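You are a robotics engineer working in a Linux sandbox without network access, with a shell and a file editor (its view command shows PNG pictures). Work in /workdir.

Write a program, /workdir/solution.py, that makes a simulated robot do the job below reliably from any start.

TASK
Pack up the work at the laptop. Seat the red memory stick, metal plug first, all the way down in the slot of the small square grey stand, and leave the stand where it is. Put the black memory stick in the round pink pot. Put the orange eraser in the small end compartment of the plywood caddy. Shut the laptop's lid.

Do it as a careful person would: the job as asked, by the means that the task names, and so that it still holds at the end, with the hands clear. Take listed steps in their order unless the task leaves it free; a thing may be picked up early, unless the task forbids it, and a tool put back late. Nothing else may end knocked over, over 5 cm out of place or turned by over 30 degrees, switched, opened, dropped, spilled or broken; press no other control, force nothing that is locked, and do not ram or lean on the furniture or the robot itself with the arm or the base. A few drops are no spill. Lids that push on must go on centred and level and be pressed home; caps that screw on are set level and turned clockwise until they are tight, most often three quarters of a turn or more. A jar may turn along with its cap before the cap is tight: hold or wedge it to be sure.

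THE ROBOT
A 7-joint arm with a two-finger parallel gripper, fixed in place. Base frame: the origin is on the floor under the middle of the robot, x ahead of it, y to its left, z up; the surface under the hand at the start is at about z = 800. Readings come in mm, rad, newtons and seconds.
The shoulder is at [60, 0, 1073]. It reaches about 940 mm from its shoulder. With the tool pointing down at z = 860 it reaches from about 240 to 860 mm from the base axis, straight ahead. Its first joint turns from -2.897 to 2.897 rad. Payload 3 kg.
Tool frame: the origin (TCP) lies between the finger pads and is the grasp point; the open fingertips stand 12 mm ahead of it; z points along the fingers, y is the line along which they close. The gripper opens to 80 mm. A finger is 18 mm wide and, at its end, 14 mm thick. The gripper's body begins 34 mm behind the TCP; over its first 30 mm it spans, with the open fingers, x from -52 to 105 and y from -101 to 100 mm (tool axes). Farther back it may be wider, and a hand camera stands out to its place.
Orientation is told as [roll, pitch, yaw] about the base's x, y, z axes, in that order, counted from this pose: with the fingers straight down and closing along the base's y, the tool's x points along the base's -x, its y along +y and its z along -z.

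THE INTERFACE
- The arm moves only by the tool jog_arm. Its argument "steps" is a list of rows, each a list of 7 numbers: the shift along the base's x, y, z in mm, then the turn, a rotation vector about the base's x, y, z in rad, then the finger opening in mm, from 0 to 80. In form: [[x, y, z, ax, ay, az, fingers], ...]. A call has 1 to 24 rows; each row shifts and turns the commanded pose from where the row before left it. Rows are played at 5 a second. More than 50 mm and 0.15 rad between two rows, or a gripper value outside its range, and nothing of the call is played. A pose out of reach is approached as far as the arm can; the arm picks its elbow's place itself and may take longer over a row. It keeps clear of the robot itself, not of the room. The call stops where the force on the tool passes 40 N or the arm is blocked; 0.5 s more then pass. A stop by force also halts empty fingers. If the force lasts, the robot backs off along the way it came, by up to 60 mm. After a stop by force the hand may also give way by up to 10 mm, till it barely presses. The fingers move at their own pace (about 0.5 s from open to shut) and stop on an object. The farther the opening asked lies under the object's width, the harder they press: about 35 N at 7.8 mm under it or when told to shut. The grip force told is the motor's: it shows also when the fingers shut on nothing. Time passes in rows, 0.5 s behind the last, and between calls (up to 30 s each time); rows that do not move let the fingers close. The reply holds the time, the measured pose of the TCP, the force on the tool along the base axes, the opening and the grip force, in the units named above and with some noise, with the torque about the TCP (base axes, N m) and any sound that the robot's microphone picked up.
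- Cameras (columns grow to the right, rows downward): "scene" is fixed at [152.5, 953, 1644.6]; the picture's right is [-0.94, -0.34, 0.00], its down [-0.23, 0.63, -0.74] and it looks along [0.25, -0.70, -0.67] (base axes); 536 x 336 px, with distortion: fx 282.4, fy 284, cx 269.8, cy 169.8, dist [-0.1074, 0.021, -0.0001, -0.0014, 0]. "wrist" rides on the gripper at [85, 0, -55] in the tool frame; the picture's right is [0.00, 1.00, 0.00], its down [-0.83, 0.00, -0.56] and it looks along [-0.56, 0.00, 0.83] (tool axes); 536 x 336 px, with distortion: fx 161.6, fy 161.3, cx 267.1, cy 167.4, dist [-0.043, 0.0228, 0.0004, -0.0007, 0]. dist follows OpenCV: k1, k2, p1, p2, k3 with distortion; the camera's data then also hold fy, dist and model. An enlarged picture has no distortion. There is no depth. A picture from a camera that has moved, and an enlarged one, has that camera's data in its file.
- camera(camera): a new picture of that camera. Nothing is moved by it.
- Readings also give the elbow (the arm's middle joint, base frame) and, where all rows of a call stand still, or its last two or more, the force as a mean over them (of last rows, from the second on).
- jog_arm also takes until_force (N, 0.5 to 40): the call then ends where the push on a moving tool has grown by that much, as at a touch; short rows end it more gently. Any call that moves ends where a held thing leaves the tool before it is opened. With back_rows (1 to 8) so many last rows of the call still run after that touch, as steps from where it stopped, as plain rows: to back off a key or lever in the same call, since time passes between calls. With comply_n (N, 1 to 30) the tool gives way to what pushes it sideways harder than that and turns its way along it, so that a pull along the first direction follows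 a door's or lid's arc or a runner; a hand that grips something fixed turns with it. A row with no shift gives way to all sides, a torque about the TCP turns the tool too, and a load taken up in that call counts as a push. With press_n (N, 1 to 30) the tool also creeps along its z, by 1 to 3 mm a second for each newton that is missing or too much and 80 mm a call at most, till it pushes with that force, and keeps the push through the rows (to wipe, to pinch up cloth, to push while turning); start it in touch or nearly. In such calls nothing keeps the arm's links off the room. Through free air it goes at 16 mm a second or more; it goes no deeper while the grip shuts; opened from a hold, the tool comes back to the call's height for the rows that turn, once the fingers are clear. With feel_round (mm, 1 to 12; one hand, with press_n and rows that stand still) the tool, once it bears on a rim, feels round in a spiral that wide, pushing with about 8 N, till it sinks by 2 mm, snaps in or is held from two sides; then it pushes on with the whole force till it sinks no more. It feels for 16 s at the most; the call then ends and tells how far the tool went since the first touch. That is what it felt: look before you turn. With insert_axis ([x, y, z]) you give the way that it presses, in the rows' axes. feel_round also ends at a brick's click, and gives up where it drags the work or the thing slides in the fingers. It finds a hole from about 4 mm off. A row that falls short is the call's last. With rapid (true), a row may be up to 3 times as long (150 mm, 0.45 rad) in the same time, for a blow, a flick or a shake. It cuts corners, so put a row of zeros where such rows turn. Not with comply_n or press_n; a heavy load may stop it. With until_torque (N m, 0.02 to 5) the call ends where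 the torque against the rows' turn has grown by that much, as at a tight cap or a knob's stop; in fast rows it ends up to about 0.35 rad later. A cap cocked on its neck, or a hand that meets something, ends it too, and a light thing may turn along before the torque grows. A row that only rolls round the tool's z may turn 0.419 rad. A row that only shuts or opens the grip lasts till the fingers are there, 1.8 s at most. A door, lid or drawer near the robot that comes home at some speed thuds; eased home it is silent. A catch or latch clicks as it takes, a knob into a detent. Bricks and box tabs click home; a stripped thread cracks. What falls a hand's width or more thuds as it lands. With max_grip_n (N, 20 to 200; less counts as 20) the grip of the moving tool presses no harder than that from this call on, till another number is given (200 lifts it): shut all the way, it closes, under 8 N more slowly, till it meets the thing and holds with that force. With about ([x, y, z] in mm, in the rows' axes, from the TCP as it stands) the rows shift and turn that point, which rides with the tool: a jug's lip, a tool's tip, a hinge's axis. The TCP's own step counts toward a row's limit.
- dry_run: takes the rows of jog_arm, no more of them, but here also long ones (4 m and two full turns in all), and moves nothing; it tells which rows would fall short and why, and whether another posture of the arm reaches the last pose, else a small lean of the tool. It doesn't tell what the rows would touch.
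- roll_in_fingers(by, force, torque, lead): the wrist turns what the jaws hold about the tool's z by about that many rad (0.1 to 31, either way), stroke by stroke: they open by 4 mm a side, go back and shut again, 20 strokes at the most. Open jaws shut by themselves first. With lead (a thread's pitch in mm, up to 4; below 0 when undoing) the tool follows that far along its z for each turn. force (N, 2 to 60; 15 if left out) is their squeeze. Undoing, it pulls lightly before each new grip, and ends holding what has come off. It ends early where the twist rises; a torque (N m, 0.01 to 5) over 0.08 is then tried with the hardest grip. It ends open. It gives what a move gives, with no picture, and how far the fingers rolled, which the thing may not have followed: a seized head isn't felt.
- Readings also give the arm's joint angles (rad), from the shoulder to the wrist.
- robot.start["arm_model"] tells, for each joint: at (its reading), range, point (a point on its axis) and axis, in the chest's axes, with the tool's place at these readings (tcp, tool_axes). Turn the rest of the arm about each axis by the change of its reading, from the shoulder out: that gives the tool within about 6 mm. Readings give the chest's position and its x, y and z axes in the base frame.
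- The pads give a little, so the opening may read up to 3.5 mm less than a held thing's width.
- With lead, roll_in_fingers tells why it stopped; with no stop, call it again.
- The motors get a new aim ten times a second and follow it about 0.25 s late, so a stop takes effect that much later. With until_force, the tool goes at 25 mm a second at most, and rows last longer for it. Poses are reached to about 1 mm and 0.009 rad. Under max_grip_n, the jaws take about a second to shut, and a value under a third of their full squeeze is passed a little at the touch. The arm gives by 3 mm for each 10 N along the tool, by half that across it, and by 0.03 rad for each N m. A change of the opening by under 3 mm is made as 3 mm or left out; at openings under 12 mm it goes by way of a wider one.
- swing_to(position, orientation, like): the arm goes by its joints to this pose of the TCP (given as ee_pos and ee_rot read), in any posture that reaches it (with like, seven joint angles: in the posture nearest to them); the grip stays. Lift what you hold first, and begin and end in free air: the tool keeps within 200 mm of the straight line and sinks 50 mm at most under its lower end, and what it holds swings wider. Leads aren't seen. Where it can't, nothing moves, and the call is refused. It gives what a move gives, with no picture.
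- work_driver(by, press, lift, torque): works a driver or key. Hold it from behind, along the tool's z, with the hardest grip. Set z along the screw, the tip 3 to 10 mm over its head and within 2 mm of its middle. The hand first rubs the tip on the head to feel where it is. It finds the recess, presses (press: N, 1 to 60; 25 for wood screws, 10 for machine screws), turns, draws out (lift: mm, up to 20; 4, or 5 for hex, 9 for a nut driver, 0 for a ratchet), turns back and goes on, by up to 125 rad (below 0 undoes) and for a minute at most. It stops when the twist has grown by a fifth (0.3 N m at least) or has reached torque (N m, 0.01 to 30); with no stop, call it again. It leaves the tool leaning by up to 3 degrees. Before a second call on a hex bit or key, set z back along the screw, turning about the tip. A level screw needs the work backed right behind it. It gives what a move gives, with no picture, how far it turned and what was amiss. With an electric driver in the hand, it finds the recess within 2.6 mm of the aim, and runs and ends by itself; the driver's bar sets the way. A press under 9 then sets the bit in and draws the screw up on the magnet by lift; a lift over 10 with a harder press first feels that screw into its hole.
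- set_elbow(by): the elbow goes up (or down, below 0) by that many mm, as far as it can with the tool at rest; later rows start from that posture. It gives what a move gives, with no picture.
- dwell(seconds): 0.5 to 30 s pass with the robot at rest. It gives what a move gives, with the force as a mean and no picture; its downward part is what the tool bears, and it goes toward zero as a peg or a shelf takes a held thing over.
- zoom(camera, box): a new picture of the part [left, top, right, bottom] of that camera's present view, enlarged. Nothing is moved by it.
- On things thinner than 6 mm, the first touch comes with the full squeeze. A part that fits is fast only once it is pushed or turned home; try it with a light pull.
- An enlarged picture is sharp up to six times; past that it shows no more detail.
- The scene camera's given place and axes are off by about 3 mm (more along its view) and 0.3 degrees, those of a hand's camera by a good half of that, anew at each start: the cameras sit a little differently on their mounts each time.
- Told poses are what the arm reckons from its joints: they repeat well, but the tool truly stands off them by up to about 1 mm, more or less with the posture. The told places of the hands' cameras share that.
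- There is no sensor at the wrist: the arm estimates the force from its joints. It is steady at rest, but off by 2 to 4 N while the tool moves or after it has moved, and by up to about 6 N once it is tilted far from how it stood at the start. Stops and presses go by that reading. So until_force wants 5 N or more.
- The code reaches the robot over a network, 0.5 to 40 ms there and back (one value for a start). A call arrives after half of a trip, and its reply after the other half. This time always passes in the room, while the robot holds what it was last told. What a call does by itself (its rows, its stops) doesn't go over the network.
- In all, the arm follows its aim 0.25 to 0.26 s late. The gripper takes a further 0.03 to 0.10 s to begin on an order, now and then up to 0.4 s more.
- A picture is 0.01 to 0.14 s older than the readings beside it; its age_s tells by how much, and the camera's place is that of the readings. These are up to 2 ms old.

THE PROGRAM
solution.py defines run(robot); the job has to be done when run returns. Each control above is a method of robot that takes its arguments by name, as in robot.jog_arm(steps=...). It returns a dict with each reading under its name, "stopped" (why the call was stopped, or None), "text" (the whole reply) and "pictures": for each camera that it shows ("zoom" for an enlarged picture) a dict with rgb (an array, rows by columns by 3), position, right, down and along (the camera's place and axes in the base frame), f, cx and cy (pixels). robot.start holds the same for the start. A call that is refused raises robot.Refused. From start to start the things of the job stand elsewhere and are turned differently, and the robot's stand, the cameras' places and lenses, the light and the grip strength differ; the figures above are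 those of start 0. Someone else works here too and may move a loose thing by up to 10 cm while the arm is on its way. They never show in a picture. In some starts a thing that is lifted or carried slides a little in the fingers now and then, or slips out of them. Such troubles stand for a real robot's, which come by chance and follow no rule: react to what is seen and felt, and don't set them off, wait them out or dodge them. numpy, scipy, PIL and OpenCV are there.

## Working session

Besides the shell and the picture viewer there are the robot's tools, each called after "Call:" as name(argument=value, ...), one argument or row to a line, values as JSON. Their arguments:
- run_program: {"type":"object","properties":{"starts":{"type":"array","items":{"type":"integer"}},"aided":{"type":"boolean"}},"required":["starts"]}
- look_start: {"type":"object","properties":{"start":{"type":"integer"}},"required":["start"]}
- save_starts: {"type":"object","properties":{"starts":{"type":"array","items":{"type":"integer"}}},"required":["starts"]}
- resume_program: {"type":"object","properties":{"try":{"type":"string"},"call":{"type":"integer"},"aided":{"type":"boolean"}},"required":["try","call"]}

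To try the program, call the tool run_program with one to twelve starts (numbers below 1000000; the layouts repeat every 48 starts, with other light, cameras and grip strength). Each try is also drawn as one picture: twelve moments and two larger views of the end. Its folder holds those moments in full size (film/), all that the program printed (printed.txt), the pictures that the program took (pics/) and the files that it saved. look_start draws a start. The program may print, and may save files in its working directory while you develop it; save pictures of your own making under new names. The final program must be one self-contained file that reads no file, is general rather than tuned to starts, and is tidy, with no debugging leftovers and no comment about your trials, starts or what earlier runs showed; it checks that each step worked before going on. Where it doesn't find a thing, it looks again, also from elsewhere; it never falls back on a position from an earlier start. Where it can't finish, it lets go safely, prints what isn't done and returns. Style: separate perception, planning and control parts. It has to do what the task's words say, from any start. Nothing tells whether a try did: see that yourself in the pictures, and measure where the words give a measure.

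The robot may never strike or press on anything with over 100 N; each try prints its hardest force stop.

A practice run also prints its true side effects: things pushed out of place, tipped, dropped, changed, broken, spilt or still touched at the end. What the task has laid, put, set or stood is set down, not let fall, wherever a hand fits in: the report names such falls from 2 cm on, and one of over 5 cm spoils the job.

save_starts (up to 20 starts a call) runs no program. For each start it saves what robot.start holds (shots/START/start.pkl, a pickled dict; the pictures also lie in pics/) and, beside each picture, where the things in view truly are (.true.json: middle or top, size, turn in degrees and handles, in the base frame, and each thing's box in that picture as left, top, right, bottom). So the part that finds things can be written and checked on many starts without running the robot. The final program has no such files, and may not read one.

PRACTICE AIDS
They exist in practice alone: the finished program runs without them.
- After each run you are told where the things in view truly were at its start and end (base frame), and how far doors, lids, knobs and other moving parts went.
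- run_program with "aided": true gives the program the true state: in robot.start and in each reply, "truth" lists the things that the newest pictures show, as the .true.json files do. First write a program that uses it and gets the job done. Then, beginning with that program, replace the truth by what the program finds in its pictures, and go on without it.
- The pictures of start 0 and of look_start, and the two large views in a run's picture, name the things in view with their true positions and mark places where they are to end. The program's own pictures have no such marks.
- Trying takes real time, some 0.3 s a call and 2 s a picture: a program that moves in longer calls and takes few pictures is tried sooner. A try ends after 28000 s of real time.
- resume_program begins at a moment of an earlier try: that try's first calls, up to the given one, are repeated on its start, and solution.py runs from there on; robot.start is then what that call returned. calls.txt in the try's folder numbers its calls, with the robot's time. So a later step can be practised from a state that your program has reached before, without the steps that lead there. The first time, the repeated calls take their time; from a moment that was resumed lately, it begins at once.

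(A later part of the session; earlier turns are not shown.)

```bash
cd /workdir && cat src/50_plan.py
```

```text
# ======================================================================================
# Planning
# ======================================================================================

class NoWay(Exception):
    """A step can't be planned or carried out as things stand."""


@dataclass
class Load:
    """A thing in the hand: its shape, its pose in the tool's frame, and its width between the jaws."""
    shape: Shape
    in_tool: Pose
    width: float

    def spheres(self):
        outline = self.shape.outline()
        return np.c_[self.in_tool.place(outline[:, :3]), outline[:, 3]]


@dataclass
class Reach:
    """A pose for the tool, the straight way into it, and the posture in which that way begins."""
    tool: Pose
    way_out: np.ndarray
    joints: np.ndarray
    cost: float
    clearance: float
    index: int

    @property
    def entry(self):
        return self.tool.shifted(self.way_out)


def shortfall(value, wanted):
    """0 where the value is at least what is wanted, rising to 1 where it is 0."""
    return (np.maximum(wanted - value, 0) / wanted) ** 2


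def finger_corners(opening):
    x, y, side = grid([-FINGER_HALF_WIDTH, FINGER_HALF_WIDTH], [0, 14], [-1, 1])
    return np.c_[x, side * (opening / 2 + y), np.full(len(x), FINGER_TIP)]


class Space:
    """Clearances and postures of the arm among the things of a scene."""
    LAST_JOINT_VALUES = np.arange(JOINT_LOW[6] + 0.02, JOINT_HIGH[6], 0.035)

    def __init__(self, scene, opening, load=None, without=(), horizon=55.0):
        self.plan, self.horizon = scene.plan, horizon
        self.boxes = scene.obstacles(without)
        self.fingers = finger_spheres(opening)
        self.carried = load.spheres() if load else np.zeros((0, 4))

    def from_boxes(self, centres, radii):
        """Least distance, up to the horizon, of each set of spheres (N, K, 3) from the things."""
        least = np.full(len(centres), self.horizon)
        middle = centres.mean(0)
        sweep = norm(centres - middle).max(0) + radii + self.horizon
        for box in self.boxes:
            close = box.distance(middle) < sweep
            if close.any():
                least = np.minimum(least, (box.distance(centres[:, close]) - radii[close]).min(-1))
        return least

    def _from_clutter(self, centres, radii, layer, top):
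        beside = self.plan.read(layer, centres)
        return (np.hypot(beside, np.maximum(centres[..., 2] - top, 0)) - radii).min(-1)

    def _solid_clearance(self, centres, radii):
        least = np.minimum(self.from_boxes(centres, radii), (centres[..., 2] - radii).min(-1) - TABLE)
        for layer in self.plan.layers[1:] if self.plan else ():
            least = np.minimum(least, self._from_clutter(centres, radii, *layer))
        return np.minimum(least, self_clearance(centres, radii))

    def _arm_clearance(self, joints):
        spheres = arm_spheres(joints)
        return np.minimum(self._solid_clearance(*spheres), shoulder_clearance(joints, *spheres))

    def hand_clearance(self, tools):
        """Least distance of the hand and its load from things; only fingers and load may near the table."""
        body = self._solid_clearance(tools.place(HAND_SPHERES[:, :3]), HAND_SPHERES[:, 3])
        tip = np.vstack([self.fingers, self.carried])
        return np.minimum(body, self.from_boxes(tools.place(tip[:, :3]), tip[:, 3]))

    def clutter_cost(self, tools):
        """The height of low clutter is only roughly known, so a hand close over it is second best."""
        if not self.plan:
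            return 0.0
        gap = self._from_clutter(tools.place(HAND_SPHERES[:, :3]), HAND_SPHERES[:, 3], *self.plan.layers[0])
        return 3 * np.minimum(shortfall(gap, 10), 4)

    def clearance(self, joints):
        """Least distance of the whole arm, with fingers and load, from everything."""
        tools, _ = arm_frames(joints)
        hand = np.vstack([HAND_SPHERES, self.fingers, self.carried])
        centres = tools.place(hand[:, :3])
        least = np.minimum.reduce([self._solid_clearance(centres, hand[:, 3]), self._arm_clearance(joints),
                                   shoulder_clearance(joints, centres, hand[:, 3])])
        if self.plan:
            least = np.minimum(least, self._from_clutter(centres, hand[:, 3], *self.plan.layers[0]))
        return least

    def posture_cost(self, joints):
        _, frames = arm_frames(joints)
        margin = np.minimum(joints - JOINT_LOW, JOINT_HIGH - joints)
        margin[..., 3] = np.minimum(2.5 * (JOINT_HIGH[3] - joints[..., 3]), 0.8 * (joints[..., 3] - 0.5))
        gap = self._arm_clearance(joints)
        elbow_low = np.maximum(SHOULDER[2] + 80 - frames["elbow"][..., 2], 0) / 40
        return (5 * shortfall(margin, 0.3).sum(-1) + 8 * shortfall(gap, 35) + np.where(gap < 4, np.inf, 0)
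                + 2 * frames["elbow_axis"][..., 2] ** 2 + elbow_low + 0.25 * joints[..., 2] ** 2
                + 0.1 * joints[..., 4] ** 2 + 1.5 * shortfall(np.abs(joints[..., 5]), 0.3))

    def best_postures(self, tools, near, pull=0.1, last_joint=None):
        """For each pose the posture of least cost, and that cost, which is infinite where there is none."""
        options = postures(tools, self.LAST_JOINT_VALUES if last_joint is None else last_joint)
        costs = np.full(options.shape[:2], np.inf)
        real = ~np.isnan(options[..., 0])
        if real.any():
            costs[real] = self.posture_cost(options[real])
            away = np.abs(options - np.reshape(near, (-1, 1, 7))).sum(-1)
            costs[real] += pull * away[real]
        rows, best = np.arange(len(costs)), costs.argmin(1)
        return options[rows, best], costs[rows, best]

    def follow(self, tools, joints):
        """The postures in which the arm gets to these poses by a short move from the given postures."""
        joints = np.reshape(joints, (-1, 7))
        found, costs = self.best_postures(tools, joints, 3.0, joints[:, 6:] + np.linspace(-0.45, 0.45, 37))
        moved = np.abs(found - joints)
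        smooth = np.isfinite(costs) & (np.nan_to_num(moved, nan=9).max(-1) < 1.0)
        return found, np.where(smooth, costs - 3.0 * np.nan_to_num(moved).sum(-1), np.inf)

    def choose(self, tools, ways_out, costs, near, wanted=12.0, least=2.0, pull=0.1, limit=400):
        """The best of many candidate poses, each with its straight way out and its own cost."""
        ways_out = np.broadcast_to(ways_out, tools.p.shape)
        costs = np.broadcast_to(costs, len(tools.p)) + np.where(within_reach(tools), 0, np.inf)
        gap = np.full(len(costs), np.inf)
        for share in np.linspace(0, 1, 1 + int(np.ceil(norm(ways_out).max() / 12))):
            alive = np.flatnonzero(np.isfinite(costs) & (gap >= least))
            if len(alive):
                gap[alive] = np.minimum(gap[alive], self.hand_clearance(tools[alive].shifted(share * ways_out[alive])))
        alive = np.flatnonzero(np.isfinite(costs) & (gap >= least))
        if not len(alive):
            raise NoWay("the hand has no room")
        so_far = costs[alive] + 10 * shortfall(gap[alive], wanted) + self.clutter_cost(tools[alive])
        order, best = np.argsort(so_far)[:limit], None
        for begin in range(0, len(order), 20):
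            batch = order[begin:begin + 20]
            if best and so_far[batch[0]] >= best.cost:
                break
            index = alive[batch]
            at_goal, goal_cost = self.best_postures(tools[index], near, pull)
            at_entry, entry_cost = self.follow(tools[index].shifted(ways_out[index]), np.nan_to_num(at_goal))
            total = so_far[batch] + goal_cost + 0.3 * entry_cost
            k = total.argmin()
            if np.isfinite(total[k]) and (best is None or total[k] < best.cost):
                best = Reach(tools[index[k]], ways_out[index[k]], at_entry[k], total[k], gap[index[k]], index[k])
        if best is None:
            raise NoWay("the arm can't reach it")
        return best

    def _raised(self, joints):
        """Ways from a posture up into free air, each as a list of postures."""
        tool, _ = arm_frames(joints)
        inward = -level(heading(tool.p - SHOULDER))
        ways = [[joints]]
        for drawn_in in (0.0, 0.7):
            way = [joints]
            for height in (40, 80, 130, 190, 250, 320):
                step = height * (UP + drawn_in * inward)
                found, cost = self.follow(tool.shifted(step)[None], way[-1])
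                if not np.isfinite(cost[0]):
                    break
                way = way + [found[0]]
                ways.append(way)
        return ways

    def route(self, start, goal, wanted=25.0):
        """Postures through which the arm swings clear of things, as low and as directly as it can."""
        ends = np.array([start, goal])
        places, gaps = arm_frames(ends)[0].p, self.clearance(ends)

        def slack(a, b):
            """By how much a leg keeps more than its due distance, which is less near the route's ends."""
            joints = a + np.linspace(0, 1, 3 + int(np.abs(b - a).max() / 0.04))[:, None] * (b - a)
            from_ends = norm(arm_frames(joints)[0].p[:, None] - places)
            return (self.clearance(joints) - np.minimum(wanted, (gaps - 3 + 0.2 * from_ends).min(1))).min()

        def with_slack(ways):
            return [(way, min([np.inf] + [slack(a, b) for a, b in zip(way, way[1:])])) for way in ways]

        best_slack, best = slack(start, goal), [goal]
        if best_slack >= 0:
            return best
        ups, downs = with_slack(self._raised(start)), with_slack(self._raised(goal))
        pairs = [(up, down, min(up_slack, down_slack)) for up, up_slack in ups for down, down_slack in downs]
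        for up, down, spare in sorted(pairs, key=lambda pair: len(pair[0]) + len(pair[1])):
            if spare > best_slack:
                spare = min(spare, slack(up[-1], down[-1]))
            if spare > best_slack:
                best_slack, best = spare, up[1:] + down[::-1]
            if best_slack >= 0:
                break
        if best_slack < -0.6 * min(wanted, max(gaps.min(), 5)):
            raise NoWay("there is no clear way for the arm")
        way = [start] + best
        for k in range(len(way) - 2, 0, -1):
            if slack(way[k - 1], way[k + 1]) >= min(best_slack, 0):
                del way[k]
        return way[1:]


def within_reach(tools):
    """A quick test: can the wrist lie near enough to the shoulder, and not too near?"""
    z = tools.R[..., 2]
    span = tools.p - TOOL_LENGTH * z - SHOULDER
    along = dot(span, z)
    across = norm(span - along[..., None] * z)
    return (np.hypot(along, across - WRIST_OFFSET) < 716) & (np.hypot(along, across + WRIST_OFFSET) > 215)


# ----- looking -----

def plan_look(space, target, distances, near, slant=rad(35), yaws=None):
    """A pose from which the hand's camera looks steeply down on a point, with nothing in between."""
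    yaws = np.arange(0, 2 * np.pi, np.pi / 8) if yaws is None else yaws
    outward = level(heading(target - SHOULDER))
    yaw, pitch, distance, lean, side = grid(yaws, rad([0, 14, 28]), distances, np.linspace(0, slant, 4), [-1, 0, 1])
    R = turn_z(yaw) @ turn_y(pitch) @ TOOL_DOWN
    back = (turn_z(side * rad(70)) @ -outward) * np.sin(lean)[:, None] + np.cos(lean)[:, None] * UP
    tools = Pose(target + distance[:, None] * back - R @ CAMERA_IN_TOOL.p, R)
    sight = np.einsum("nji,nj->ni", R @ CAMERA_IN_TOOL.R, -back)
    in_view = (np.abs(sight[:, 0]) < 0.6 * sight[:, 2]) & (sight[:, 1] < -0.05 * sight[:, 2]) \
        & (sight[:, 1] > -0.72 * sight[:, 2]) & ((lean > 0) | (side == 0))
    line = target + (np.linspace(0.3, 1, 10)[:, None] * distance)[..., None] * back
    for box in space.boxes:
        in_view &= (box.distance(line) > 12).all(0)
    costs = 6 * lean + 0.02 * (distance - min(distances)) + 0.5 * pitch + np.where(in_view, 0, np.inf)
    return space.choose(tools, np.zeros(3), costs, near, wanted=35, least=15, pull=0.5, limit=120)


def plan_survey(space, azimuth, near):
    """A pose high over the bench from which the hand's camera takes in the part that lies this way."""
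    radius, height = grid([400, 440, 360], [1150, 1200])
    places = SHOULDER * [1, 1, 0] + radius[:, None] * level(azimuth) + height[:, None] * UP
    tools = Pose(places - 40 * level(azimuth), np.broadcast_to(turn_z(azimuth) @ TOOL_DOWN, (len(places), 3, 3)))
    return space.choose(tools, np.zeros(3), np.arange(len(places)), near, wanted=50, least=30)


# ----- picking up -----

@dataclass
class Grasps:
    """Candidate grasps of one thing: its pose, the tool's poses, a cost for each, and the width gripped."""
    thing: Pose
    tools: Pose
    costs: np.ndarray
    width: float

    def load(self, shape, index):
        return Load(shape, self.tools[index].inverse() @ self.thing, self.width)


def lying_grasps(shape, pose, tilts, pointing=(1, -1), forward=0.0, costs=0.0):
    """Grasps across a lying thing. The tool leans so that its fingers point towards the thing's end
    `pointing` (+1 or -1), which sticks out; they hold it at the other end, or `forward` of that, with the
    camera on either side."""
    flat = abs(pose.R[2, 2]) > 0.7
    half_height, width = (shape.half[2], 2 * shape.half[1]) if flat else (shape.half[1], 2 * shape.half[2])
    k, end, camera_ahead = grid(np.arange(len(tilts)), pointing, [False, True])
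    tilt, cost = rad(tilts)[k], np.broadcast_to(costs, len(tilts))[k]
    along = pose.yaw + np.where(end > 0, 0, np.pi)
    R = turn_z(along) @ turn_y(-tilt) @ turn_z(np.pi * camera_ahead) @ TOOL_DOWN
    rear = np.where(end > 0, shape.holdable[0], -shape.holdable[1])
    inset = np.interp(tilt, rad([0, 12, 25, 50]), [-8.0, -4.0, 4.0, 7.0]) + 0.5 * (half_height - 4) + forward
    floor_gap = 1.5 + 0.3 * (half_height - 4)
    lowest_corner = pose.p + (rear + inset)[:, None] * level(along) + (floor_gap - half_height) * UP
    corner = np.c_[np.where(camera_ahead, -1, 1) * FINGER_HALF_WIDTH, 0 * tilt, FINGER_TIP + 0 * tilt]
    tools = Pose(lowest_corner - (R @ corner[..., None])[..., 0], R)
    return Grasps(pose, tools, cost, width)


def end_to_end_grasps(shape, pose):
    """Grasps of a lying thing by its two ends, for where the hand has no room across it."""
    tilt, flip = grid(rad([0, -15, 15]), [0, np.pi])
    R = turn_z(pose.yaw + np.pi / 2 + flip) @ turn_y(tilt) @ TOOL_DOWN
    half_height = shape.half[2] if abs(pose.R[2, 2]) > 0.7 else shape.half[1]
    tips = pose.place(shape.middle) + (2 - half_height + FINGER_HALF_WIDTH * np.abs(np.sin(tilt)))[:, None] * UP
    tools = Pose(tips - FINGER_TIP * R[..., 2], R)
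    return Grasps(pose, tools, 3 + 3 * np.abs(tilt), shape.ends[1] - shape.ends[0])


def open_for(width):
    return min(width + 18, WIDE_OPEN)


def pick_way_out(tools):
    return 45 * unit(UP - 0.6 * tools.R[..., 2])


def plan_pick(scene, shape, grasps, index, near, cost=0.0):
    space = Space(scene, open_for(grasps.width), without=[shape.name])
    tools = grasps.tools[[index]]
    return space.choose(tools, pick_way_out(tools), cost, near, wanted=11, least=3)


@dataclass
class Transfer:
    pick: Reach
    load: Load
    place: Reach

    @property
    def cost(self):
        return self.pick.cost + self.place.cost


def plan_transfer(scene, shape, families, near, plan_place, good_enough=0.0):
    """Of all grasps in these families, the one for which picking and placing together cost least."""
    picks, best, reason = [], None, NoWay("it has no grasp")
    for grasps in families:
        for index, cost in enumerate(grasps.costs):
            try:
                picks.append((plan_pick(scene, shape, grasps, index, near, cost), grasps.load(shape, index)))
            except NoWay as error:
                reason = error
    for pick, load in sorted(picks, key=lambda option: option[0].cost):
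        if best and best.cost <= pick.cost + good_enough:
            break
        try:
            transfer = Transfer(pick, load, plan_place(scene, load, pick.joints))
        except NoWay as error:
            reason = error
            continue
        if best is None or transfer.cost < best.cost:
            best = transfer
    if best is None:
        raise reason
    return best


# ----- setting down on the bench -----

def free_spots(scene, near_to, without, count=14, room=45.0):
    """Points of bare bench in easy reach, well away from everything, with a cost for each."""
    x, y = grid(np.arange(-300, 700, 25.0), np.arange(-700, 701, 25.0))
    spots = np.c_[x, y, np.full(len(x), TABLE + 5)]
    gap = scene.plan.read(scene.plan.to_covered, spots)
    for box in scene.obstacles(without):
        gap = np.minimum(gap, box.distance(spots))
    from_base = norm(spots[:, :2] - SHOULDER[:2])
    costs = norm(spots[:, :2] - near_to[:2]) / 200 + 4 * shortfall(gap, 2 * room) + ((from_base - 430) / 130) ** 2
    chosen = []
    for k in np.argsort(costs):
        if gap[k] >= room and all(norm(spots[k] - spots[j]) > 45 for j in chosen):
            chosen.append(k)
            if len(chosen) == count:
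                break
    if not chosen:
        raise NoWay("there is no free spot on the bench")
    return spots[chosen] - 5 * UP, costs[chosen]


def poses_on_spots(spots, spot_costs, attitude, height):
    """A thing in this attitude, turned every way on each spot; the poses and their costs."""
    k, yaw = grid(np.arange(len(spots)), np.arange(0, 2 * np.pi, np.pi / 8))
    return Pose(spots[k] + height * UP, turn_z(yaw) @ attitude), spot_costs[k]


PLUG_DOWN = turn_y(np.pi / 2)


def plan_stand_up(scene, load, near):
    """Where and how to stand the stick on its plug."""
    name = [load.shape.name]
    things, costs = poses_on_spots(*free_spots(scene, arm_frames(near)[0].p, name), PLUG_DOWN, load.shape.ends[1])
    space = Space(scene, open_for(load.width), load, without=name)
    return space.choose(things @ load.in_tool.inverse(), 45 * UP, costs, near, wanted=13, least=4, pull=0.25)


def plan_lay_down(scene, load, near):
    """Where and how to lay the thing down so that it is easy to take again with a leaning hand."""
    shape, name = load.shape, [load.shape.name]
    flat = abs(load.in_tool.R[2, 2]) > abs(load.in_tool.R[2, 1])
    attitude = np.eye(3) if flat else turn_x(np.pi / 2)
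    if (attitude @ load.in_tool.R.T)[2, 2] > 0:
        attitude = attitude @ turn_x(np.pi)
    if abs(load.in_tool.R[2, 0]) > 0.75:
        raise NoWay("it can't be laid down from this grasp")
    spots = free_spots(scene, arm_frames(near)[0].p, name)
    things, costs = poses_on_spots(*spots, attitude, shape.half[2 if flat else 1])
    lying = Pose.flat(0, 0, 0, 0)
    leaning = lying_grasps(shape, lying, [42], [1]).tools[1] if shape is ERASER else lying_grasps(shape, lying, [29], [1]).tools[0]
    space = Space(scene, open_for(load.width), without=name)
    again = Pose(things.p, turn_z(things.yaw)) @ leaning
    costs = costs + space.best_postures(again, near, 0.0)[1] + 10 * shortfall(space.hand_clearance(again), 11)
    space = Space(scene, open_for(load.width), load, without=name)
    return space.choose(things @ load.in_tool.inverse(), 45 * UP, costs, near, wanted=11, least=3, pull=0.25)


def plan_relocation(scene, shape, near):
    """Moves a thing that can't be taken well where it lies to a free spot."""
    pose = scene.poses[shape.name]
    to_middle = (shape.holdable[1] - shape.holdable[0]) / 2 - 1
    families = [lying_grasps(shape, pose, [0], [1], to_middle), lying_grasps(shape, pose, [12, 25], costs=2.0)]
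    if shape is ERASER:
        families.append(end_to_end_grasps(shape, pose))
    return plan_transfer(scene, shape, families, near, plan_lay_down, good_enough=8)


# ----- the stand -----

def upright_grasps(pose):
    """Grasps of a stick that stands on its plug: from above, across its width, leaning either way."""
    tilt, flip = grid(rad([0, 10, -10, 20, 30, 40]), [0, np.pi])
    R = turn_z(heading(pose.R[:, 1]) + np.pi / 2 + flip) @ turn_y(-tilt) @ TOOL_DOWN
    tools = Pose(pose.p + (10 + 2 * np.abs(np.sin(tilt)))[:, None] * UP - 3.5 * R[..., 2], R)
    return Grasps(pose, tools, 3 * np.abs(tilt), 2 * RED_STICK.half[1])


def seated_stick(stand, turned=0.0):
    turned = np.asarray(turned, float)
    place = np.broadcast_to([0, 0, RED_STICK.ends[1] - PLUG_LENGTH], turned.shape + (3,))
    return stand @ Pose(place, turn_z(turned + np.pi / 2) @ PLUG_DOWN)


def plan_seat(scene, load, near):
    """The tool's pose with the stick home in the slot, and the way down to it."""
    tools = seated_stick(scene.poses["stand"], [0, np.pi]) @ load.in_tool.inverse()
    space = Space(scene, open_for(load.width), without=[load.shape.name, "stand"])
    return space.choose(tools, 50 * UP, 0.0, near, wanted=20, least=3)


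def plan_push(scene, point, near):
    """Shut fingertips on a point, from above."""
    yaw, tilt = grid(np.arange(0, 2 * np.pi, np.pi / 8), rad([0, 15, -15]))
    R = turn_z(yaw) @ turn_y(tilt) @ TOOL_DOWN
    space = Space(scene, 0, without=[RED_STICK.name, "stand"])
    return space.choose(Pose(point - FINGER_TIP * R[..., 2], R), 40 * UP, 10 * np.abs(tilt), near, wanted=20, pull=0.3)


# ----- the pot and the caddy -----

def fall_cost(fall):
    return fall / 6 + np.maximum(fall - 15, 0) / 2.5 + np.maximum(fall - 40, 0)


def plan_into_pot(scene, load, near):
    """The stick hangs steeply in the pot, as low as the fingers, which can't follow it in, allow."""
    pot, shape, opening = scene.poses["pot"], load.shape, load.width + 8
    yaw, pitch = grid(np.arange(0, 2 * np.pi, np.pi / 12), rad(np.arange(-80, 81, 5)))
    R = turn_z(yaw) @ turn_y(pitch) @ TOOL_DOWN
    ends = load.in_tool.place([[x, 0, 0] for x in shape.ends])
    tip, tail = ends[np.argsort(-norm(ends))]
    along = R @ unit(tip - tail)
    lowest_finger = (finger_corners(opening) @ R[:, 2].T).min(0)
    lowest_stick = (load.spheres()[:, :3] @ R[:, 2].T).min(0)
    height = np.maximum(POT_HEIGHT + 3 - lowest_finger, POT_FLOOR + 1 - lowest_stick)
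    in_pot = (R @ tip - 18 * along) * [1, 1, 0]
    tools = Pose(pot.p - in_pot + height[:, None] * UP, R)
    fall = height + (R @ load.in_tool.place(shape.middle))[:, 2] - POT_HEIGHT / 2
    from_pot = Space(Scene({"pot": pot}), opening).from_boxes(tools.place(HAND_SPHERES[:, :3]), HAND_SPHERES[:, 3])
    costs = fall_cost(fall) + 10 * shortfall(from_pot, 8) + 4 * (1 + along[:, 2])
    costs[(along[:, 2] > -np.sin(rad(58))) | (from_pot < 3)] = np.inf
    space = Space(scene, opening, without=[shape.name, "pot"])
    return space.choose(tools, 58 * UP, costs, near, wanted=12, least=3, pull=0.15)


def plan_into_caddy(scene, load, near, seed=0):
    """Searches the tool's poses for one that holds the eraser low in the end compartment, clear of the walls."""
    caddy, random = scene.poses["caddy"], np.random.default_rng(seed)
    space = Space(scene, load.width + 7, load, without=[load.shape.name], horizon=12.0)
    (x0, y0), (x1, y1) = COMPARTMENT
    outward = level(heading(caddy.place([x1, 0, 0]) - SHOULDER))
    middle, corners = load.in_tool.place(load.shape.middle), load.spheres()[:, :3]

    def candidates(values):
        x, y, lift, yaw, lean_x, lean_y, out_x, out_y = values.T
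        lean = Rotation.from_rotvec(np.c_[lean_x, lean_y, 0 * x]).as_matrix()
        R = lean @ turn_z(yaw) @ TOOL_DOWN
        above_lowest = (R @ middle)[:, 2] - (corners @ R[:, 2].T).min(0)
        centre = caddy.place(np.c_[x, y, CADDY_FLOOR + lift + above_lowest])
        tools = Pose(centre - R @ middle, R)
        rise = np.maximum(CADDY_HEIGHT + 14 - CADDY_FLOOR - lift, 20)
        ways_out = rise[:, None] * np.c_[out_x, out_y, np.ones(len(x))]
        fall = np.maximum(lift, lift + above_lowest - load.shape.half[2] - 8)
        return tools, ways_out, fall_cost(fall)

    def score(values):
        tools, ways_out, costs = candidates(values)
        gap = np.min([space.hand_clearance(tools.shifted(s * ways_out)) for s in (0, 0.15, 0.35, 0.6, 0.85, 1)], 0)
        stretch = np.max([stretched(tools.shifted(s * ways_out)) for s in (0, 1)], 0)
        return costs + 10 * shortfall(gap, 9) + 2 * np.maximum(4 - gap, 0) + np.maximum(stretch - 700, 0) ** 2 / 50

    low = np.array([x0 + 10, y0 + 10, 1.5, -np.inf, -1.2, -1.2, -0.9, -0.9])
    high = np.array([x1 - 10, y1 - 10, 45, np.inf, 1.2, 1.2, 0.9, 0.9])
    lean = rad(22) * np.cross(outward, UP)[:2]
    elites = []
    for yaw in caddy.yaw + np.arange(4) * np.pi / 2:
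        mean = np.r_[(x0 + x1) / 2, 0, 14, yaw, lean, 0, 0]
        spread = np.diag(np.square([10, 22, 12, 0.35, 0.3, 0.3, 0.15, 0.15]))
        for generation in range(14):
            values = np.clip(random.multivariate_normal(mean, spread, 130), low, high)
            scores = score(values)
            elite = values[np.argsort(scores)[:20]]
            spread = 0.4 * spread + 0.6 * (elite - mean).T @ (elite - mean) / len(elite)
            mean = elite.mean(0)
            if generation == 5 and scores.min() > 45:
                break
        elites.append(elite)
    return space.choose(*candidates(np.vstack(elites)), near, wanted=9, least=2.5, pull=0.1)


def stretched(tools):
    """The least distance from the shoulder to the wrist with the tool in these poses."""
    z = tools.R[..., 2]
    span = tools.p - TOOL_LENGTH * z - SHOULDER
    along = dot(span, z)
    return np.hypot(along, norm(span - along[..., None] * z) - WRIST_OFFSET)


# ----- the lid -----

LID_PUSH_RADIUS = LAPTOP_DEPTH - 20


def lid_arc(laptop, side, R, angles):
    """Poses in which the shut fingers lie on the back of the lid, near its free edge, at these angles."""
    lids = lid_frame(laptop, angles)
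    on_lid = lids.place(np.array([[LID_PUSH_RADIUS, side, -LID_BACK]]))[:, 0]
    tips = finger_corners(0) @ R.T
    leading = (tips @ lids.R[..., 2].T).max(0)
    return Pose(on_lid - FINGER_TIP * R[:, 2] - (leading - lids.R[..., 2] @ (FINGER_TIP * R[:, 2]))[:, None]
                * lids.R[..., 2], np.broadcast_to(R, lids.R.shape))


def plan_shut_lid(scene, near):
    """The Reach behind the lid, and the place along its edge at which the fingers push."""
    laptop = scene.poses["laptop"]
    side, flip, tilt = grid([0, 35, -35, 70, -70, 105, -105], [0, np.pi], rad([0, 10, 20]))
    R = turn_z(laptop.yaw) @ turn_y(-tilt) @ turn_z(flip) @ TOOL_DOWN
    angles = np.linspace(scene.lid_angle + rad(7), 0, 8)
    arcs = [lid_arc(laptop, s, r, angles) for s, r in zip(side, R)]
    around = Space(scene, 0, without=["lid"])
    costs = np.abs(side) / 50 + 4 * tilt
    for k, arc in enumerate(arcs):
        beside = Space(scene, 0, without=["laptop"]).hand_clearance(arc).min()
        costs[k] += 10 * shortfall(beside, 25) + (around.best_postures(arc[-1:], near, 0)[1][0] if beside > 5 else np.inf)
    starts = Pose(np.array([arc.p[0] for arc in arcs]), R)
    reach = Space(scene, 0).choose(starts, 50 * UP, costs, near, wanted=12, least=4)
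    return reach, side[reach.index]


# ----- whole transfers -----

def plan_red_upright(scene, near):
    grasps = lying_grasps(RED_STICK, scene.poses[RED_STICK.name], [24, 29, 44, 47], [1])
    return plan_transfer(scene, RED_STICK, [grasps], near, plan_stand_up, good_enough=5)


def plan_red_into_stand(scene, near):
    return plan_transfer(scene, RED_STICK, [upright_grasps(scene.poses[RED_STICK.name])], near, plan_seat)


def plan_black_into_pot(scene, near):
    grasps = lying_grasps(BLACK_STICK, scene.poses[BLACK_STICK.name], [0, 12, 24, 29, 44], [1])
    return plan_transfer(scene, BLACK_STICK, [grasps], near, plan_into_pot, good_enough=5)


def plan_eraser_into_caddy(scene, near):
    grasps = lying_grasps(ERASER, scene.poses[ERASER.name], [42, 25], costs=[0, 1.5])
    return plan_transfer(scene, ERASER, [grasps], near, plan_into_caddy, good_enough=13)
```

```bash
cd /workdir && cat dev/lib.py dev/mk.py dev/truth.py dev/t10.py dev/t11.py dev/pv.py dev/ortho.py && cat dev/a1/job.py
```

```text
import glob,sys,pickle,json,os
def source(extra=()):
    return ''.join(open(f).read() for f in sorted(glob.glob('/workdir/src/*.py'))+['/workdir/dev/'+e for e in extra])
def load(extra=('truth.py',)):
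    name=f'sol{os.getpid()}'
    open(f'/tmp/{name}.py','w').write(source(extra))
    sys.path.insert(0,'/tmp')
    m=__import__(name); return m
def things(i):
    return [t for c in ('scene','wrist') for t in json.load(open(f'/workdir/shots/{i}/pics/000_{c}.true.json'))['things']]
def start(i): return pickle.load(open(f'/workdir/shots/{i}/start.pkl','rb'))
import sys; sys.path.insert(0,'/workdir/dev')
from lib import *
open('/workdir/solution.py','w').write(source(sys.argv[1:]))
def truth_scene(things,scene=None):
    """Scene from the practice truth (development only)."""
    scene=scene or Scene();T={t['name']:t for t in things};P=scene.poses
    for n,sh in (('red memory stick',RED_STICK),('memory stick',BLACK_STICK)):
        if n in T:
            t=T[n];R=turn_z(rad(t['yaw']+90))@(np.eye(3) if t['tilt']>45 else PLUG_DOWN)
            P[sh.name]=Pose(np.array(t['centre'])-R@sh.middle,R)
    if 'eraser' in T:
        t=T['eraser'];R=turn_z(rad(t['yaw']));P['eraser']=Pose(np.array(t['centre'])-R@ERASER.middle,R)
    for n,k,z in (('memory stick stand','stand',816),('printed pot','pot',800),('plywood caddy','caddy',800)):
        if n in T: P[k]=Pose.flat(*T[n]['centre'][:2],z,rad(T[n]['yaw']))
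    if 'laptop lid' in T:
        L=T['laptop lid'];P['laptop']=Pose.flat(*L['pivot'],np.arctan2(-L['axis'][0],L['axis'][1]));scene.lid_angle=rad(L['now'])
        P['bench']=P['laptop']@Pose.flat(385,0,-12,0)
        if scene.plan is None:
            scene.wall_fittings=[Box.spanning(P['laptop'],(350,380,110),(385,462,192))]
            o=np.array([-500.,-900]);x,y=np.meshgrid(o[0]+5*np.arange(340),o[1]+5*np.arange(420),indexing='ij')
            u,v,_=np.moveaxis(P['laptop'].local(np.stack([x,y,0*x],-1)),-1,0)
            flat=((abs(u-36)<120)&(abs(v-442)<123))|((abs(u-50)<120)&(abs(v-820)<123));low=((abs(u+3)<50)&(abs(v-617)<35))
            tall=(u>175)&(v>570)&(u<385)
            D=lambda m:5*ndimage.distance_transform_edt(~m)
            scene.plan=FloorPlan(o,5.,D(flat|low|tall|(u<-337)|(u>385)),[(D(low),838.),(D(tall),905.),(D((v<-450)&(u>-250)),1400.)])
    return scene
from lib import *; S=load(); import numpy as np,time
rad=np.radians
for i in map(int,sys.argv[1:]):
    sc=S.truth_scene(things(i));q=np.array(start(i)['joint angles']);out=f'{i:2d} ';t=time.time()
    def go(r,op,load=None):
        global q,out
        try: w=S.Space(sc,op,load).route(q,r.joints)
        except S.NoWay: out+='ROUTE! ';w=[]
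        if len(w)>3 or np.abs(r.joints-q).max()>3.2: out+=f'(n{len(w)} d{np.abs(r.joints-q).max():.1f})'
        q=r.joints
    def look(name):
        pose=sc.poses[name]
        target,dist,radius=dict(caddy=(pose.place([40,0,66]),[260,320],190),laptop=(pose.place([-70,0,60]),[380,440],260)).get(name,(pose.p,[200,240],65))
        go(S.plan_look(S.Space(sc,34,without=[name] if name not in('laptop','caddy') else []),target,dist,q),34)
    def do(tag,tr):
        global out
        n=tr.load.shape.name;go(tr.pick,S.open_for(tr.load.width));del sc.poses[n];go(tr.place,tr.load.width,tr.load);th=sc.poses[n]=tr.place.tool@tr.load.in_tool
        out+=f'{tag} {tr.pick.cost:.0f}/{tr.place.cost:.0f} g{tr.pick.clearance:.0f}/{tr.place.clearance:.0f} '
        if tag in('pot','cad'): out+=f'm{th.place(tr.load.shape.middle)[2]-810:.0f} '
    def step(tag,sh,plan,limit):
        global out
        for k in range(2):
            look(sh.name)
            try:
                tr=plan(sc,q)
                if tr.cost<limit or k: return do(tag,tr)
                out+=f'[{tr.cost:.0f}]'
            except S.NoWay as e:
                if k: out+=f'{tag} NO {e}';return
            try: do('rel',S.plan_relocation(sc,sh,q))
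            except S.NoWay as e: out+=f'rel NO {e}'
    step('up',S.RED_STICK,S.plan_red_upright,22);look('stand');step('seat',S.RED_STICK,S.plan_red_into_stand,99);out+='| '
    look('pot');step('pot',S.BLACK_STICK,S.plan_black_into_pot,22);look('pot');out+='| '
    look('caddy');step('cad',S.ERASER,S.plan_eraser_into_caddy,20);look('caddy');look('laptop')
    r,side=S.plan_shut_lid(sc,q);go(r,0)
    print(out,f'{time.time()-t:.0f}s',flush=True)
from lib import *; S=load(); import numpy as np,time
rad=np.radians
for i in map(int,sys.argv[1:]):
    sc=S.truth_scene(things(i));q=np.array(start(i)['joint angles']);out=f'{i:2d} ';t=time.time()
    def go(r,op,load=None):
        global q,out
        try: w=S.Space(sc,op,load).route(q,r.joints)
        except S.NoWay:
            sp=S.Space(sc,op,load);Q=q+np.linspace(0,1,12)[:,None]*(r.joints-q);print(i,out[-25:],q.round(1),r.joints.round(1),S.arm_frames(q)[0].p.round(),r.entry.p.round(),sp.clearance(Q).round(),[len(w) for w in sp._raised(q)][-1],[ (len(w),int(sp.clearance(np.array(w[-1:]))[0])) for w in sp._raised(r.joints)]);w=[]
        if len(w)>3 or np.abs(r.joints-q).max()>3.2: out+=f'(n{len(w)} d{np.abs(r.joints-q).max():.1f})'
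        q=r.joints
    def look(name):
        pose=sc.poses[name]
        target,dist,radius=dict(caddy=(pose.place([40,0,66]),[260,320],190),laptop=(pose.place([-70,0,60]),[380,440],260)).get(name,(pose.p,[200,240],65))
        go(S.plan_look(S.Space(sc,34,without=[name] if name not in('laptop','caddy') else []),target,dist,q),34)
    def do(tag,tr):
        global out
        n=tr.load.shape.name;go(tr.pick,S.open_for(tr.load.width));del sc.poses[n];go(tr.place,tr.load.width,tr.load);th=sc.poses[n]=tr.place.tool@tr.load.in_tool
        out+=f'{tag} {tr.pick.cost:.0f}/{tr.place.cost:.0f} g{tr.pick.clearance:.0f}/{tr.place.clearance:.0f} '
        if tag in('pot','cad'): out+=f'm{th.place(tr.load.shape.middle)[2]-810:.0f} '
    def step(tag,sh,plan,limit):
        global out
        for k in range(2):
            look(sh.name)
            try:
                tr=plan(sc,q)
                if tr.cost<limit or k: return do(tag,tr)
                out+=f'[{tr.cost:.0f}]'
            except S.NoWay as e:
                if k: out+=f'{tag} NO {e}';return
            try: do('rel',S.plan_relocation(sc,sh,q))
            except S.NoWay as e: out+=f'rel NO {e}'
    step('up',S.RED_STICK,S.plan_red_upright,22);look('stand');step('seat',S.RED_STICK,S.plan_red_into_stand,99);out+='| '
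    look('pot');step('pot',S.BLACK_STICK,S.plan_black_into_pot,22);look('pot');out+='| '
    look('caddy');step('cad',S.ERASER,S.plan_eraser_into_caddy,20);look('caddy');look('laptop')
    r,side=S.plan_shut_lid(sc,q);go(r,0)
    print(out,f'{time.time()-t:.0f}s',flush=True)
import sys,cv2,pickle,os
sys.path.insert(0,'/workdir/dev')
from mont import mont
cols=int(sys.argv[1]); sc=float(sys.argv[2]);ims=[]
for f in sys.argv[3:]:
    i=pickle.load(open(f,'rb'))['pic']['rgb'][:,:,::-1].copy()
    i=cv2.resize(i,(int(536*sc),int(332*sc)),interpolation=cv2.INTER_CUBIC if sc>1 else cv2.INTER_AREA)
    cv2.putText(i,f.split('start')[-1][:-4],(3,12),0,.42,(255,0,255),1);ims.append(i)
cv2.imwrite('/workdir/view/a.png',mont(ims,cols))
import sys; sys.path.insert(0,'/workdir/dev')
from base import *
from mont import mont
import json
def ortho(pic,c,yaw,z,hx,hy,res,tick=10,lab=50,vertical=False):
    X,Y=np.meshgrid(np.arange(-hx,hx,res),np.arange(-hy,hy,res))
    a=np.radians(yaw)
    P=np.stack([c[0]+X*np.cos(a)+Y*np.sin(a),c[1]+X*np.sin(a)-Y*np.cos(a),z+0*X],-1)
    if vertical: P=np.stack([c[0]+X*np.cos(a),c[1]+X*np.sin(a),z-Y],-1)
    uv=proj(pic,P).astype(np.float32)
    im=cv2.remap(pic['rgb'][:,:,::-1].copy(),uv[...,0],uv[...,1],cv2.INTER_CUBIC)
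    for v in range(-int(hx//tick*tick),int(hx),tick):
        x=int((v+hx)/res);cv2.line(im,(x,0),(x,14 if v%lab==0 else 7),(0,0,255),1)
        if v%lab==0:cv2.putText(im,str(v),(x-8,26),0,.35,(0,0,255),1)
    for v in range(-int(hy//tick*tick),int(hy),tick):
        x=int((v+hy)/res);cv2.line(im,(0,x),(14 if v%lab==0 else 7,x),(0,0,255),1)
        if v%lab==0:cv2.putText(im,str(-v),(16,x+4),0,.35,(0,0,255),1)
    return im
def bench(i):
    th={}
    for c in ('scene','wrist'):
        for t in json.load(open(f'/workdir/shots/{i}/pics/000_{c}.true.json'))['things']: th[t['name']]=t
    L=th['laptop lid'];a=np.array(L['axis'][:2]);a/=np.linalg.norm(a);u=np.array([a[1],-a[0]])
    return np.array(L['pivot'][:2]),u,a,th

import pickle,time
LOG=open('log.txt','w')
def print(*a,**k): LOG.write(' '.join(map(str,a))+'\n');LOG.flush()
class Job:
    def __init__(self, robot):
        self.arm, self.scene, self.load = Arm(robot), Scene(), None
        self.robot=robot;self.T={};self.n=0;self.clock=0;self.note(robot.start)
        call=self.arm._call
        def wrapped(control,**kw):
            q0=self.arm.joints
            try: r=call(control,**kw)
            except NoWay:
                q1=np.array(kw['like']);Q=q0+np.linspace(0,1,11)[:,None]*(q1-q0)
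                print('  REFUSED',q0.round(2),q1.round(2),self.arm.tool.p,np.round(kw['position']),'gap',self.space().clearance(Q).round(0));raise
            self.note(r)
            if control=='swing_to':
                q1=np.array(kw['like']);Q=q0+np.linspace(0,1,11)[:,None]*(q1-q0)
                open('swings.txt','a').write(f"{q0.round(2)} {q1.round(2)} {np.round(kw['position'])} got {(self.arm.joints-q1).round(2)} gap {self.space().clearance(Q).min():.0f} t {self.clock}\n")
            if r.get('stopped') and 'as much as was asked' not in r['stopped']: print('  STOP',control,r['stopped'][:150],r.get('ft_force'))
            extra=[k for k in r if k not in KNOWN and 'times;' not in k and 'stopped in' not in k]
            if extra: print('  extra',{k:r[k] for k in extra})
            if r.get('pictures'): self.pic=list(r['pictures'].values())[0]
            return r
        self.arm._call=wrapped
    def note(self,r):
        self.clock=r.get('clock',self.clock)
        t=r.get('truth')
        if t:
            for x in (t['things'] if isinstance(t,dict) else t):
                o=self.T.get(x['name'])
                if o and norm(np.array(o['centre'])-x['centre'])>8 and not (self.load and (self.load.shape.name,x['name']) in (('red stick','red memory stick'),('black stick','memory stick'),('eraser','eraser'))) and 'lid' not in x['name'] and 'lead' not in x['name']:
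                    print(f"  MOVED {x['name']} {o['centre']}->{x['centre']} t={self.clock} tcp={self.arm.tool.p}")
                self.T[x['name']]=x
    def truth(self):
        truth_scene(list(self.T.values()),self.scene)
        if self.load: self.scene.poses.pop(self.load.shape.name,None)
    def save(self,tag,view):
        self.n+=1
        pickle.dump(dict(tag=tag,pic=self.pic,tool=(self.arm.tool.p,self.arm.tool.R),width=self.arm.width,truth=dict(self.T),
             load=self.load and (self.load.shape.name,self.load.in_tool.p,self.load.in_tool.R,self.load.width)),open(f'v{self.n:03d}_{tag}.pkl','wb'))
        self.truth()
    def say(self,*a): print(f'[{self.clock:.0f}]',*a,flush=True)
    def space(self,without=()): return Space(self.scene,self.arm.opening,self.load,without)
    def go(self,reach):
        way=self.space().route(self.arm.joints,reach.joints)
        for q in way: self.arm.swing(q)
        self.arm.line(reach.entry) if self.arm.aim.gap(reach.entry)[0]>.5 else None
    def survey(self):
        self.truth()
        for a in rad(np.array([-35,0,35])):
            self.go(plan_survey(self.space(),self.scene.poses['bench'].yaw+a,self.arm.joints))
            self.save('survey',self.arm.photo())
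    def inspect(self,name,tag='look'):
        for k in range(3):
            pose=self.scene.poses[name]
            target,dist,radius=dict(caddy=(pose.place([40,0,66]),[260,320],190),laptop=(pose.place([-70,0,60]),[380,440],260)).get(name,(pose.p,[200,240],65))
            self.go(plan_look(self.space([name]) if name not in('laptop','caddy') else self.space(),target,dist,self.arm.joints))
            self.save(tag+'_'+name.split()[0],self.arm.close_up(target,radius))
            if norm(self.scene.poses[name].p-pose.p)<15: return self.scene.poses[name]
    def confirm(self,name,radius=45,point=None):
        pose=self.scene.poses[name]
        self.save('near_'+name.split()[0],self.arm.close_up(pose.p if point is None else point,radius))
        if norm(self.scene.poses[name].p-pose.p)>4: raise NoWay('it has been moved')
    def held(self):
        l=self.load
        self.save('held_'+l.shape.name.split()[0],self.arm.close_up((self.arm.tool@l.in_tool).place(l.shape.middle),38))
        t=self.T[{'red stick':'red memory stick','black stick':'memory stick'}.get(l.shape.name,'eraser')]
        off=self.arm.tool.local(t['centre'])-l.in_tool.place(l.shape.middle)
        self.say('held off',off.round(1),'tilt',t['tilt'],'w',self.arm.width)
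        if self.arm.width<l.width-4: self.load=None;self.truth();raise NoWay('it slipped')
        if norm(off)>2: l.in_tool.p=l.in_tool.p+off
    def pick(self,pick,load):
        self.arm.set_opening(open_for(load.width));self.go(pick);self.confirm(load.shape.name)
        if not self.arm.line(pick.tool,step=6,until_force=8):
            short=norm(self.arm.tool.p-pick.tool.p);self.say('touch',short.round(1))
            if short>3.5: self.arm.line(pick.entry);raise NoWay('the hand met something')
            self.arm.shift(1.2*UP)
        self.say('grasp err',(self.arm.tool.p-pick.tool.p).round(1),self.arm.joints.round(2))
        self.arm.set_opening(0);self.load=load;self.scene.poses.pop(load.shape.name)
        self.arm.line(pick.entry);self.held()
    def release(self,reach,opening):
        self.arm.set_opening(opening);self.load=None
        self.arm.line(reach.entry,step=8,until_force=10) or self.say('retreat touched')
    def set_down(self,reach):
        self.go(reach);self.held()
        self.arm.line(reach.tool.shifted(6*UP),step=8,until_force=8)
        self.arm.shift(-14*UP,step=1,until_force=5)
        self.say('set down at',(self.arm.tool.p-reach.tool.p).round(1))
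        name=self.load.shape.name;pose=self.arm.tool@self.load.in_tool
        self.release(reach,open_for(self.load.width));self.scene.poses[name]=pose
    def red(self):
        sh=RED_STICK;sc=self.scene
        for k in range(6):
            pose=self.inspect(sh.name);q=self.arm.joints
            if pose.R[2,0]<-.9: break
            try:
                pick,load,place=plan_transfer(sc,sh,lying_grasps(sh,pose,rad([24,29,44,47]),[1]),q,lambda l,n:plan_stand_up(sc,l,n,pose.p))
            except NoWay:
                self.say('relocate')
                pick,load,place=plan_transfer(sc,sh,lying_grasps(sh,pose,rad([0]),[1],14),q,lambda l,n:plan_lay_down(sc,l,n,pose.p))
            self.pick(pick,load);self.set_down(place)
        self.inspect('stand')
        g=upright_grasps(pose)
        pick,load,place=plan_transfer(sc,sh,g,self.arm.joints,lambda l,n:plan_seat(sc,l,n),3*np.abs(g.tilt))
        self.pick(pick,load);self.go(place);self.held();self.confirm('stand')
        arm=self.arm
        for d in [(0,0),(0,.7),(0,-.7),(.7,0),(-.7,0),(.7,.7),(-.7,.7),(.7,-.7),(-.7,-.7),(0,1.4),(0,-1.4),(1.4,0),(-1.4,0)]:
            goal=place.tool.shifted(sc.poses['stand'].R@np.r_[d,0]+15*UP)
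            arm.line(goal,step=8)
            for k in range(3):
                e=(goal.p-arm.tool.p)*[1,1,0]
                if norm(e)<.25: break
                arm.shift(e)
            if d==(0,0): self.save('hover',arm.close_up(sc.poses['stand'].p,36))
            arm.shift(-8*UP,step=1,until_force=5)
            z=arm.tool.p[2]-place.tool.p[2];self.say('try',d,'err',e.round(1),'z',z.round(1),arm.force)
            self.save('touch',arm.close_up(sc.poses['stand'].p,36))
            if z<11.3: break
            arm.shift(3*UP)
        for f in (10,20):
            arm.shift(-16*UP,step=1,until_force=f);self.say('push',f,(arm.tool.p-place.tool.p).round(1),arm.force,self.T['red memory stick']['centre'])
        self.save('home',arm.close_up(sc.poses['stand'].p,36))
        self.release(place,open_for(16));self.save('seated',arm.close_up(sc.poses['stand'].p+15*UP,45))
        self.say('seated',self.T['red memory stick'],self.T['memory stick stand']['centre'])
    def put(self,sh,where,grasps,plan,extra):
        sc=self.scene
        self.inspect(where);pose=self.inspect(sh.name);t=time.time()
        pick,load,place=plan_transfer(sc,sh,grasps(pose),self.arm.joints,lambda l,n:plan(sc,l,n))
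        th=place.tool@load.in_tool
        self.say('plan',sh.name,f'{time.time()-t:.0f}s gap',round(place.clearance,1),'mid',th.place(sh.middle).round(0),'low',th.place(sh.outline()[:,:3])[:,2].min().round(0),'tilt',np.degrees(np.arccos(-place.tool.R[2,2])).round(0))
        before=load.in_tool.p.copy()
        self.pick(pick,load);self.go(place);self.held()
        if norm(load.in_tool.p-before)>2:
            place=plan(sc,load,self.arm.joints);self.go(place)
        self.confirm(where,*((60,sc.poses[where].p+45*UP) if where=='pot' else (110,sc.poses[where].place([115,0,66]))))
        if not self.arm.line(place.tool,step=6,until_force=8): self.say('touch',(self.arm.tool.p-place.tool.p).round(1),self.arm.force)
        self.say('place err',(self.arm.tool.p-place.tool.p).round(1),self.arm.joints.round(2))
        self.release(place,load.width+extra)
        self.inspect(where,'after')
    def lid(self):
        sc,arm=self.scene,self.arm
        self.inspect('laptop');reach,side=plan_shut_lid(sc,arm.joints)
        arm.set_opening(0);self.go(reach);arm.line(reach.tool,until_force=10)
        for a,b in ((107,80),(80,50),(50,20),(20,5)):
            ok=arm.follow(lid_arc(sc.poses['laptop'],side,reach.tool.R,rad(np.linspace(a,b,9)[1:])))
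            self.say('lid',b,ok,arm.force,self.T['laptop lid']['now'])
        arm.shift(-30*UP,step=1.5,until_force=14);self.say('pressed',arm.tool.p,arm.force)
        arm.shift(60*UP);self.inspect('laptop','after');self.say(self.T['laptop lid']['now'])
KNOWN=('stopped','text','clock','ee_pos','ee_rot','ft_force','wrist_torque','width','grip_force','joint angles','elbow',"joints allow a turn about the tool's z of",'chest position','chest axes','truth','pictures','mean force')
def run(robot):
    j=Job(robot);j.survey()
    for name,step in (('red',j.red),('black',lambda:j.put(BLACK_STICK,'pot',lambda p:lying_grasps(BLACK_STICK,p,rad([0,12,24,29,44]),[1,-1]),plan_into_pot,8)),
        ('eraser',lambda:j.put(ERASER,'caddy',lambda p:lying_grasps(ERASER,p,rad([25,42]),[1]),plan_into_caddy,7)),('lid',j.lid)):
        for k in range(3):
            try: step();break
            except NoWay as e:
                j.say('NOWAY',name,e)
                if j.load:
                    try: j.set_down(plan_lay_down(j.scene,j.load,j.arm.joints,j.arm.tool.p))
                    except NoWay as e: j.say('no lay',e);return
```

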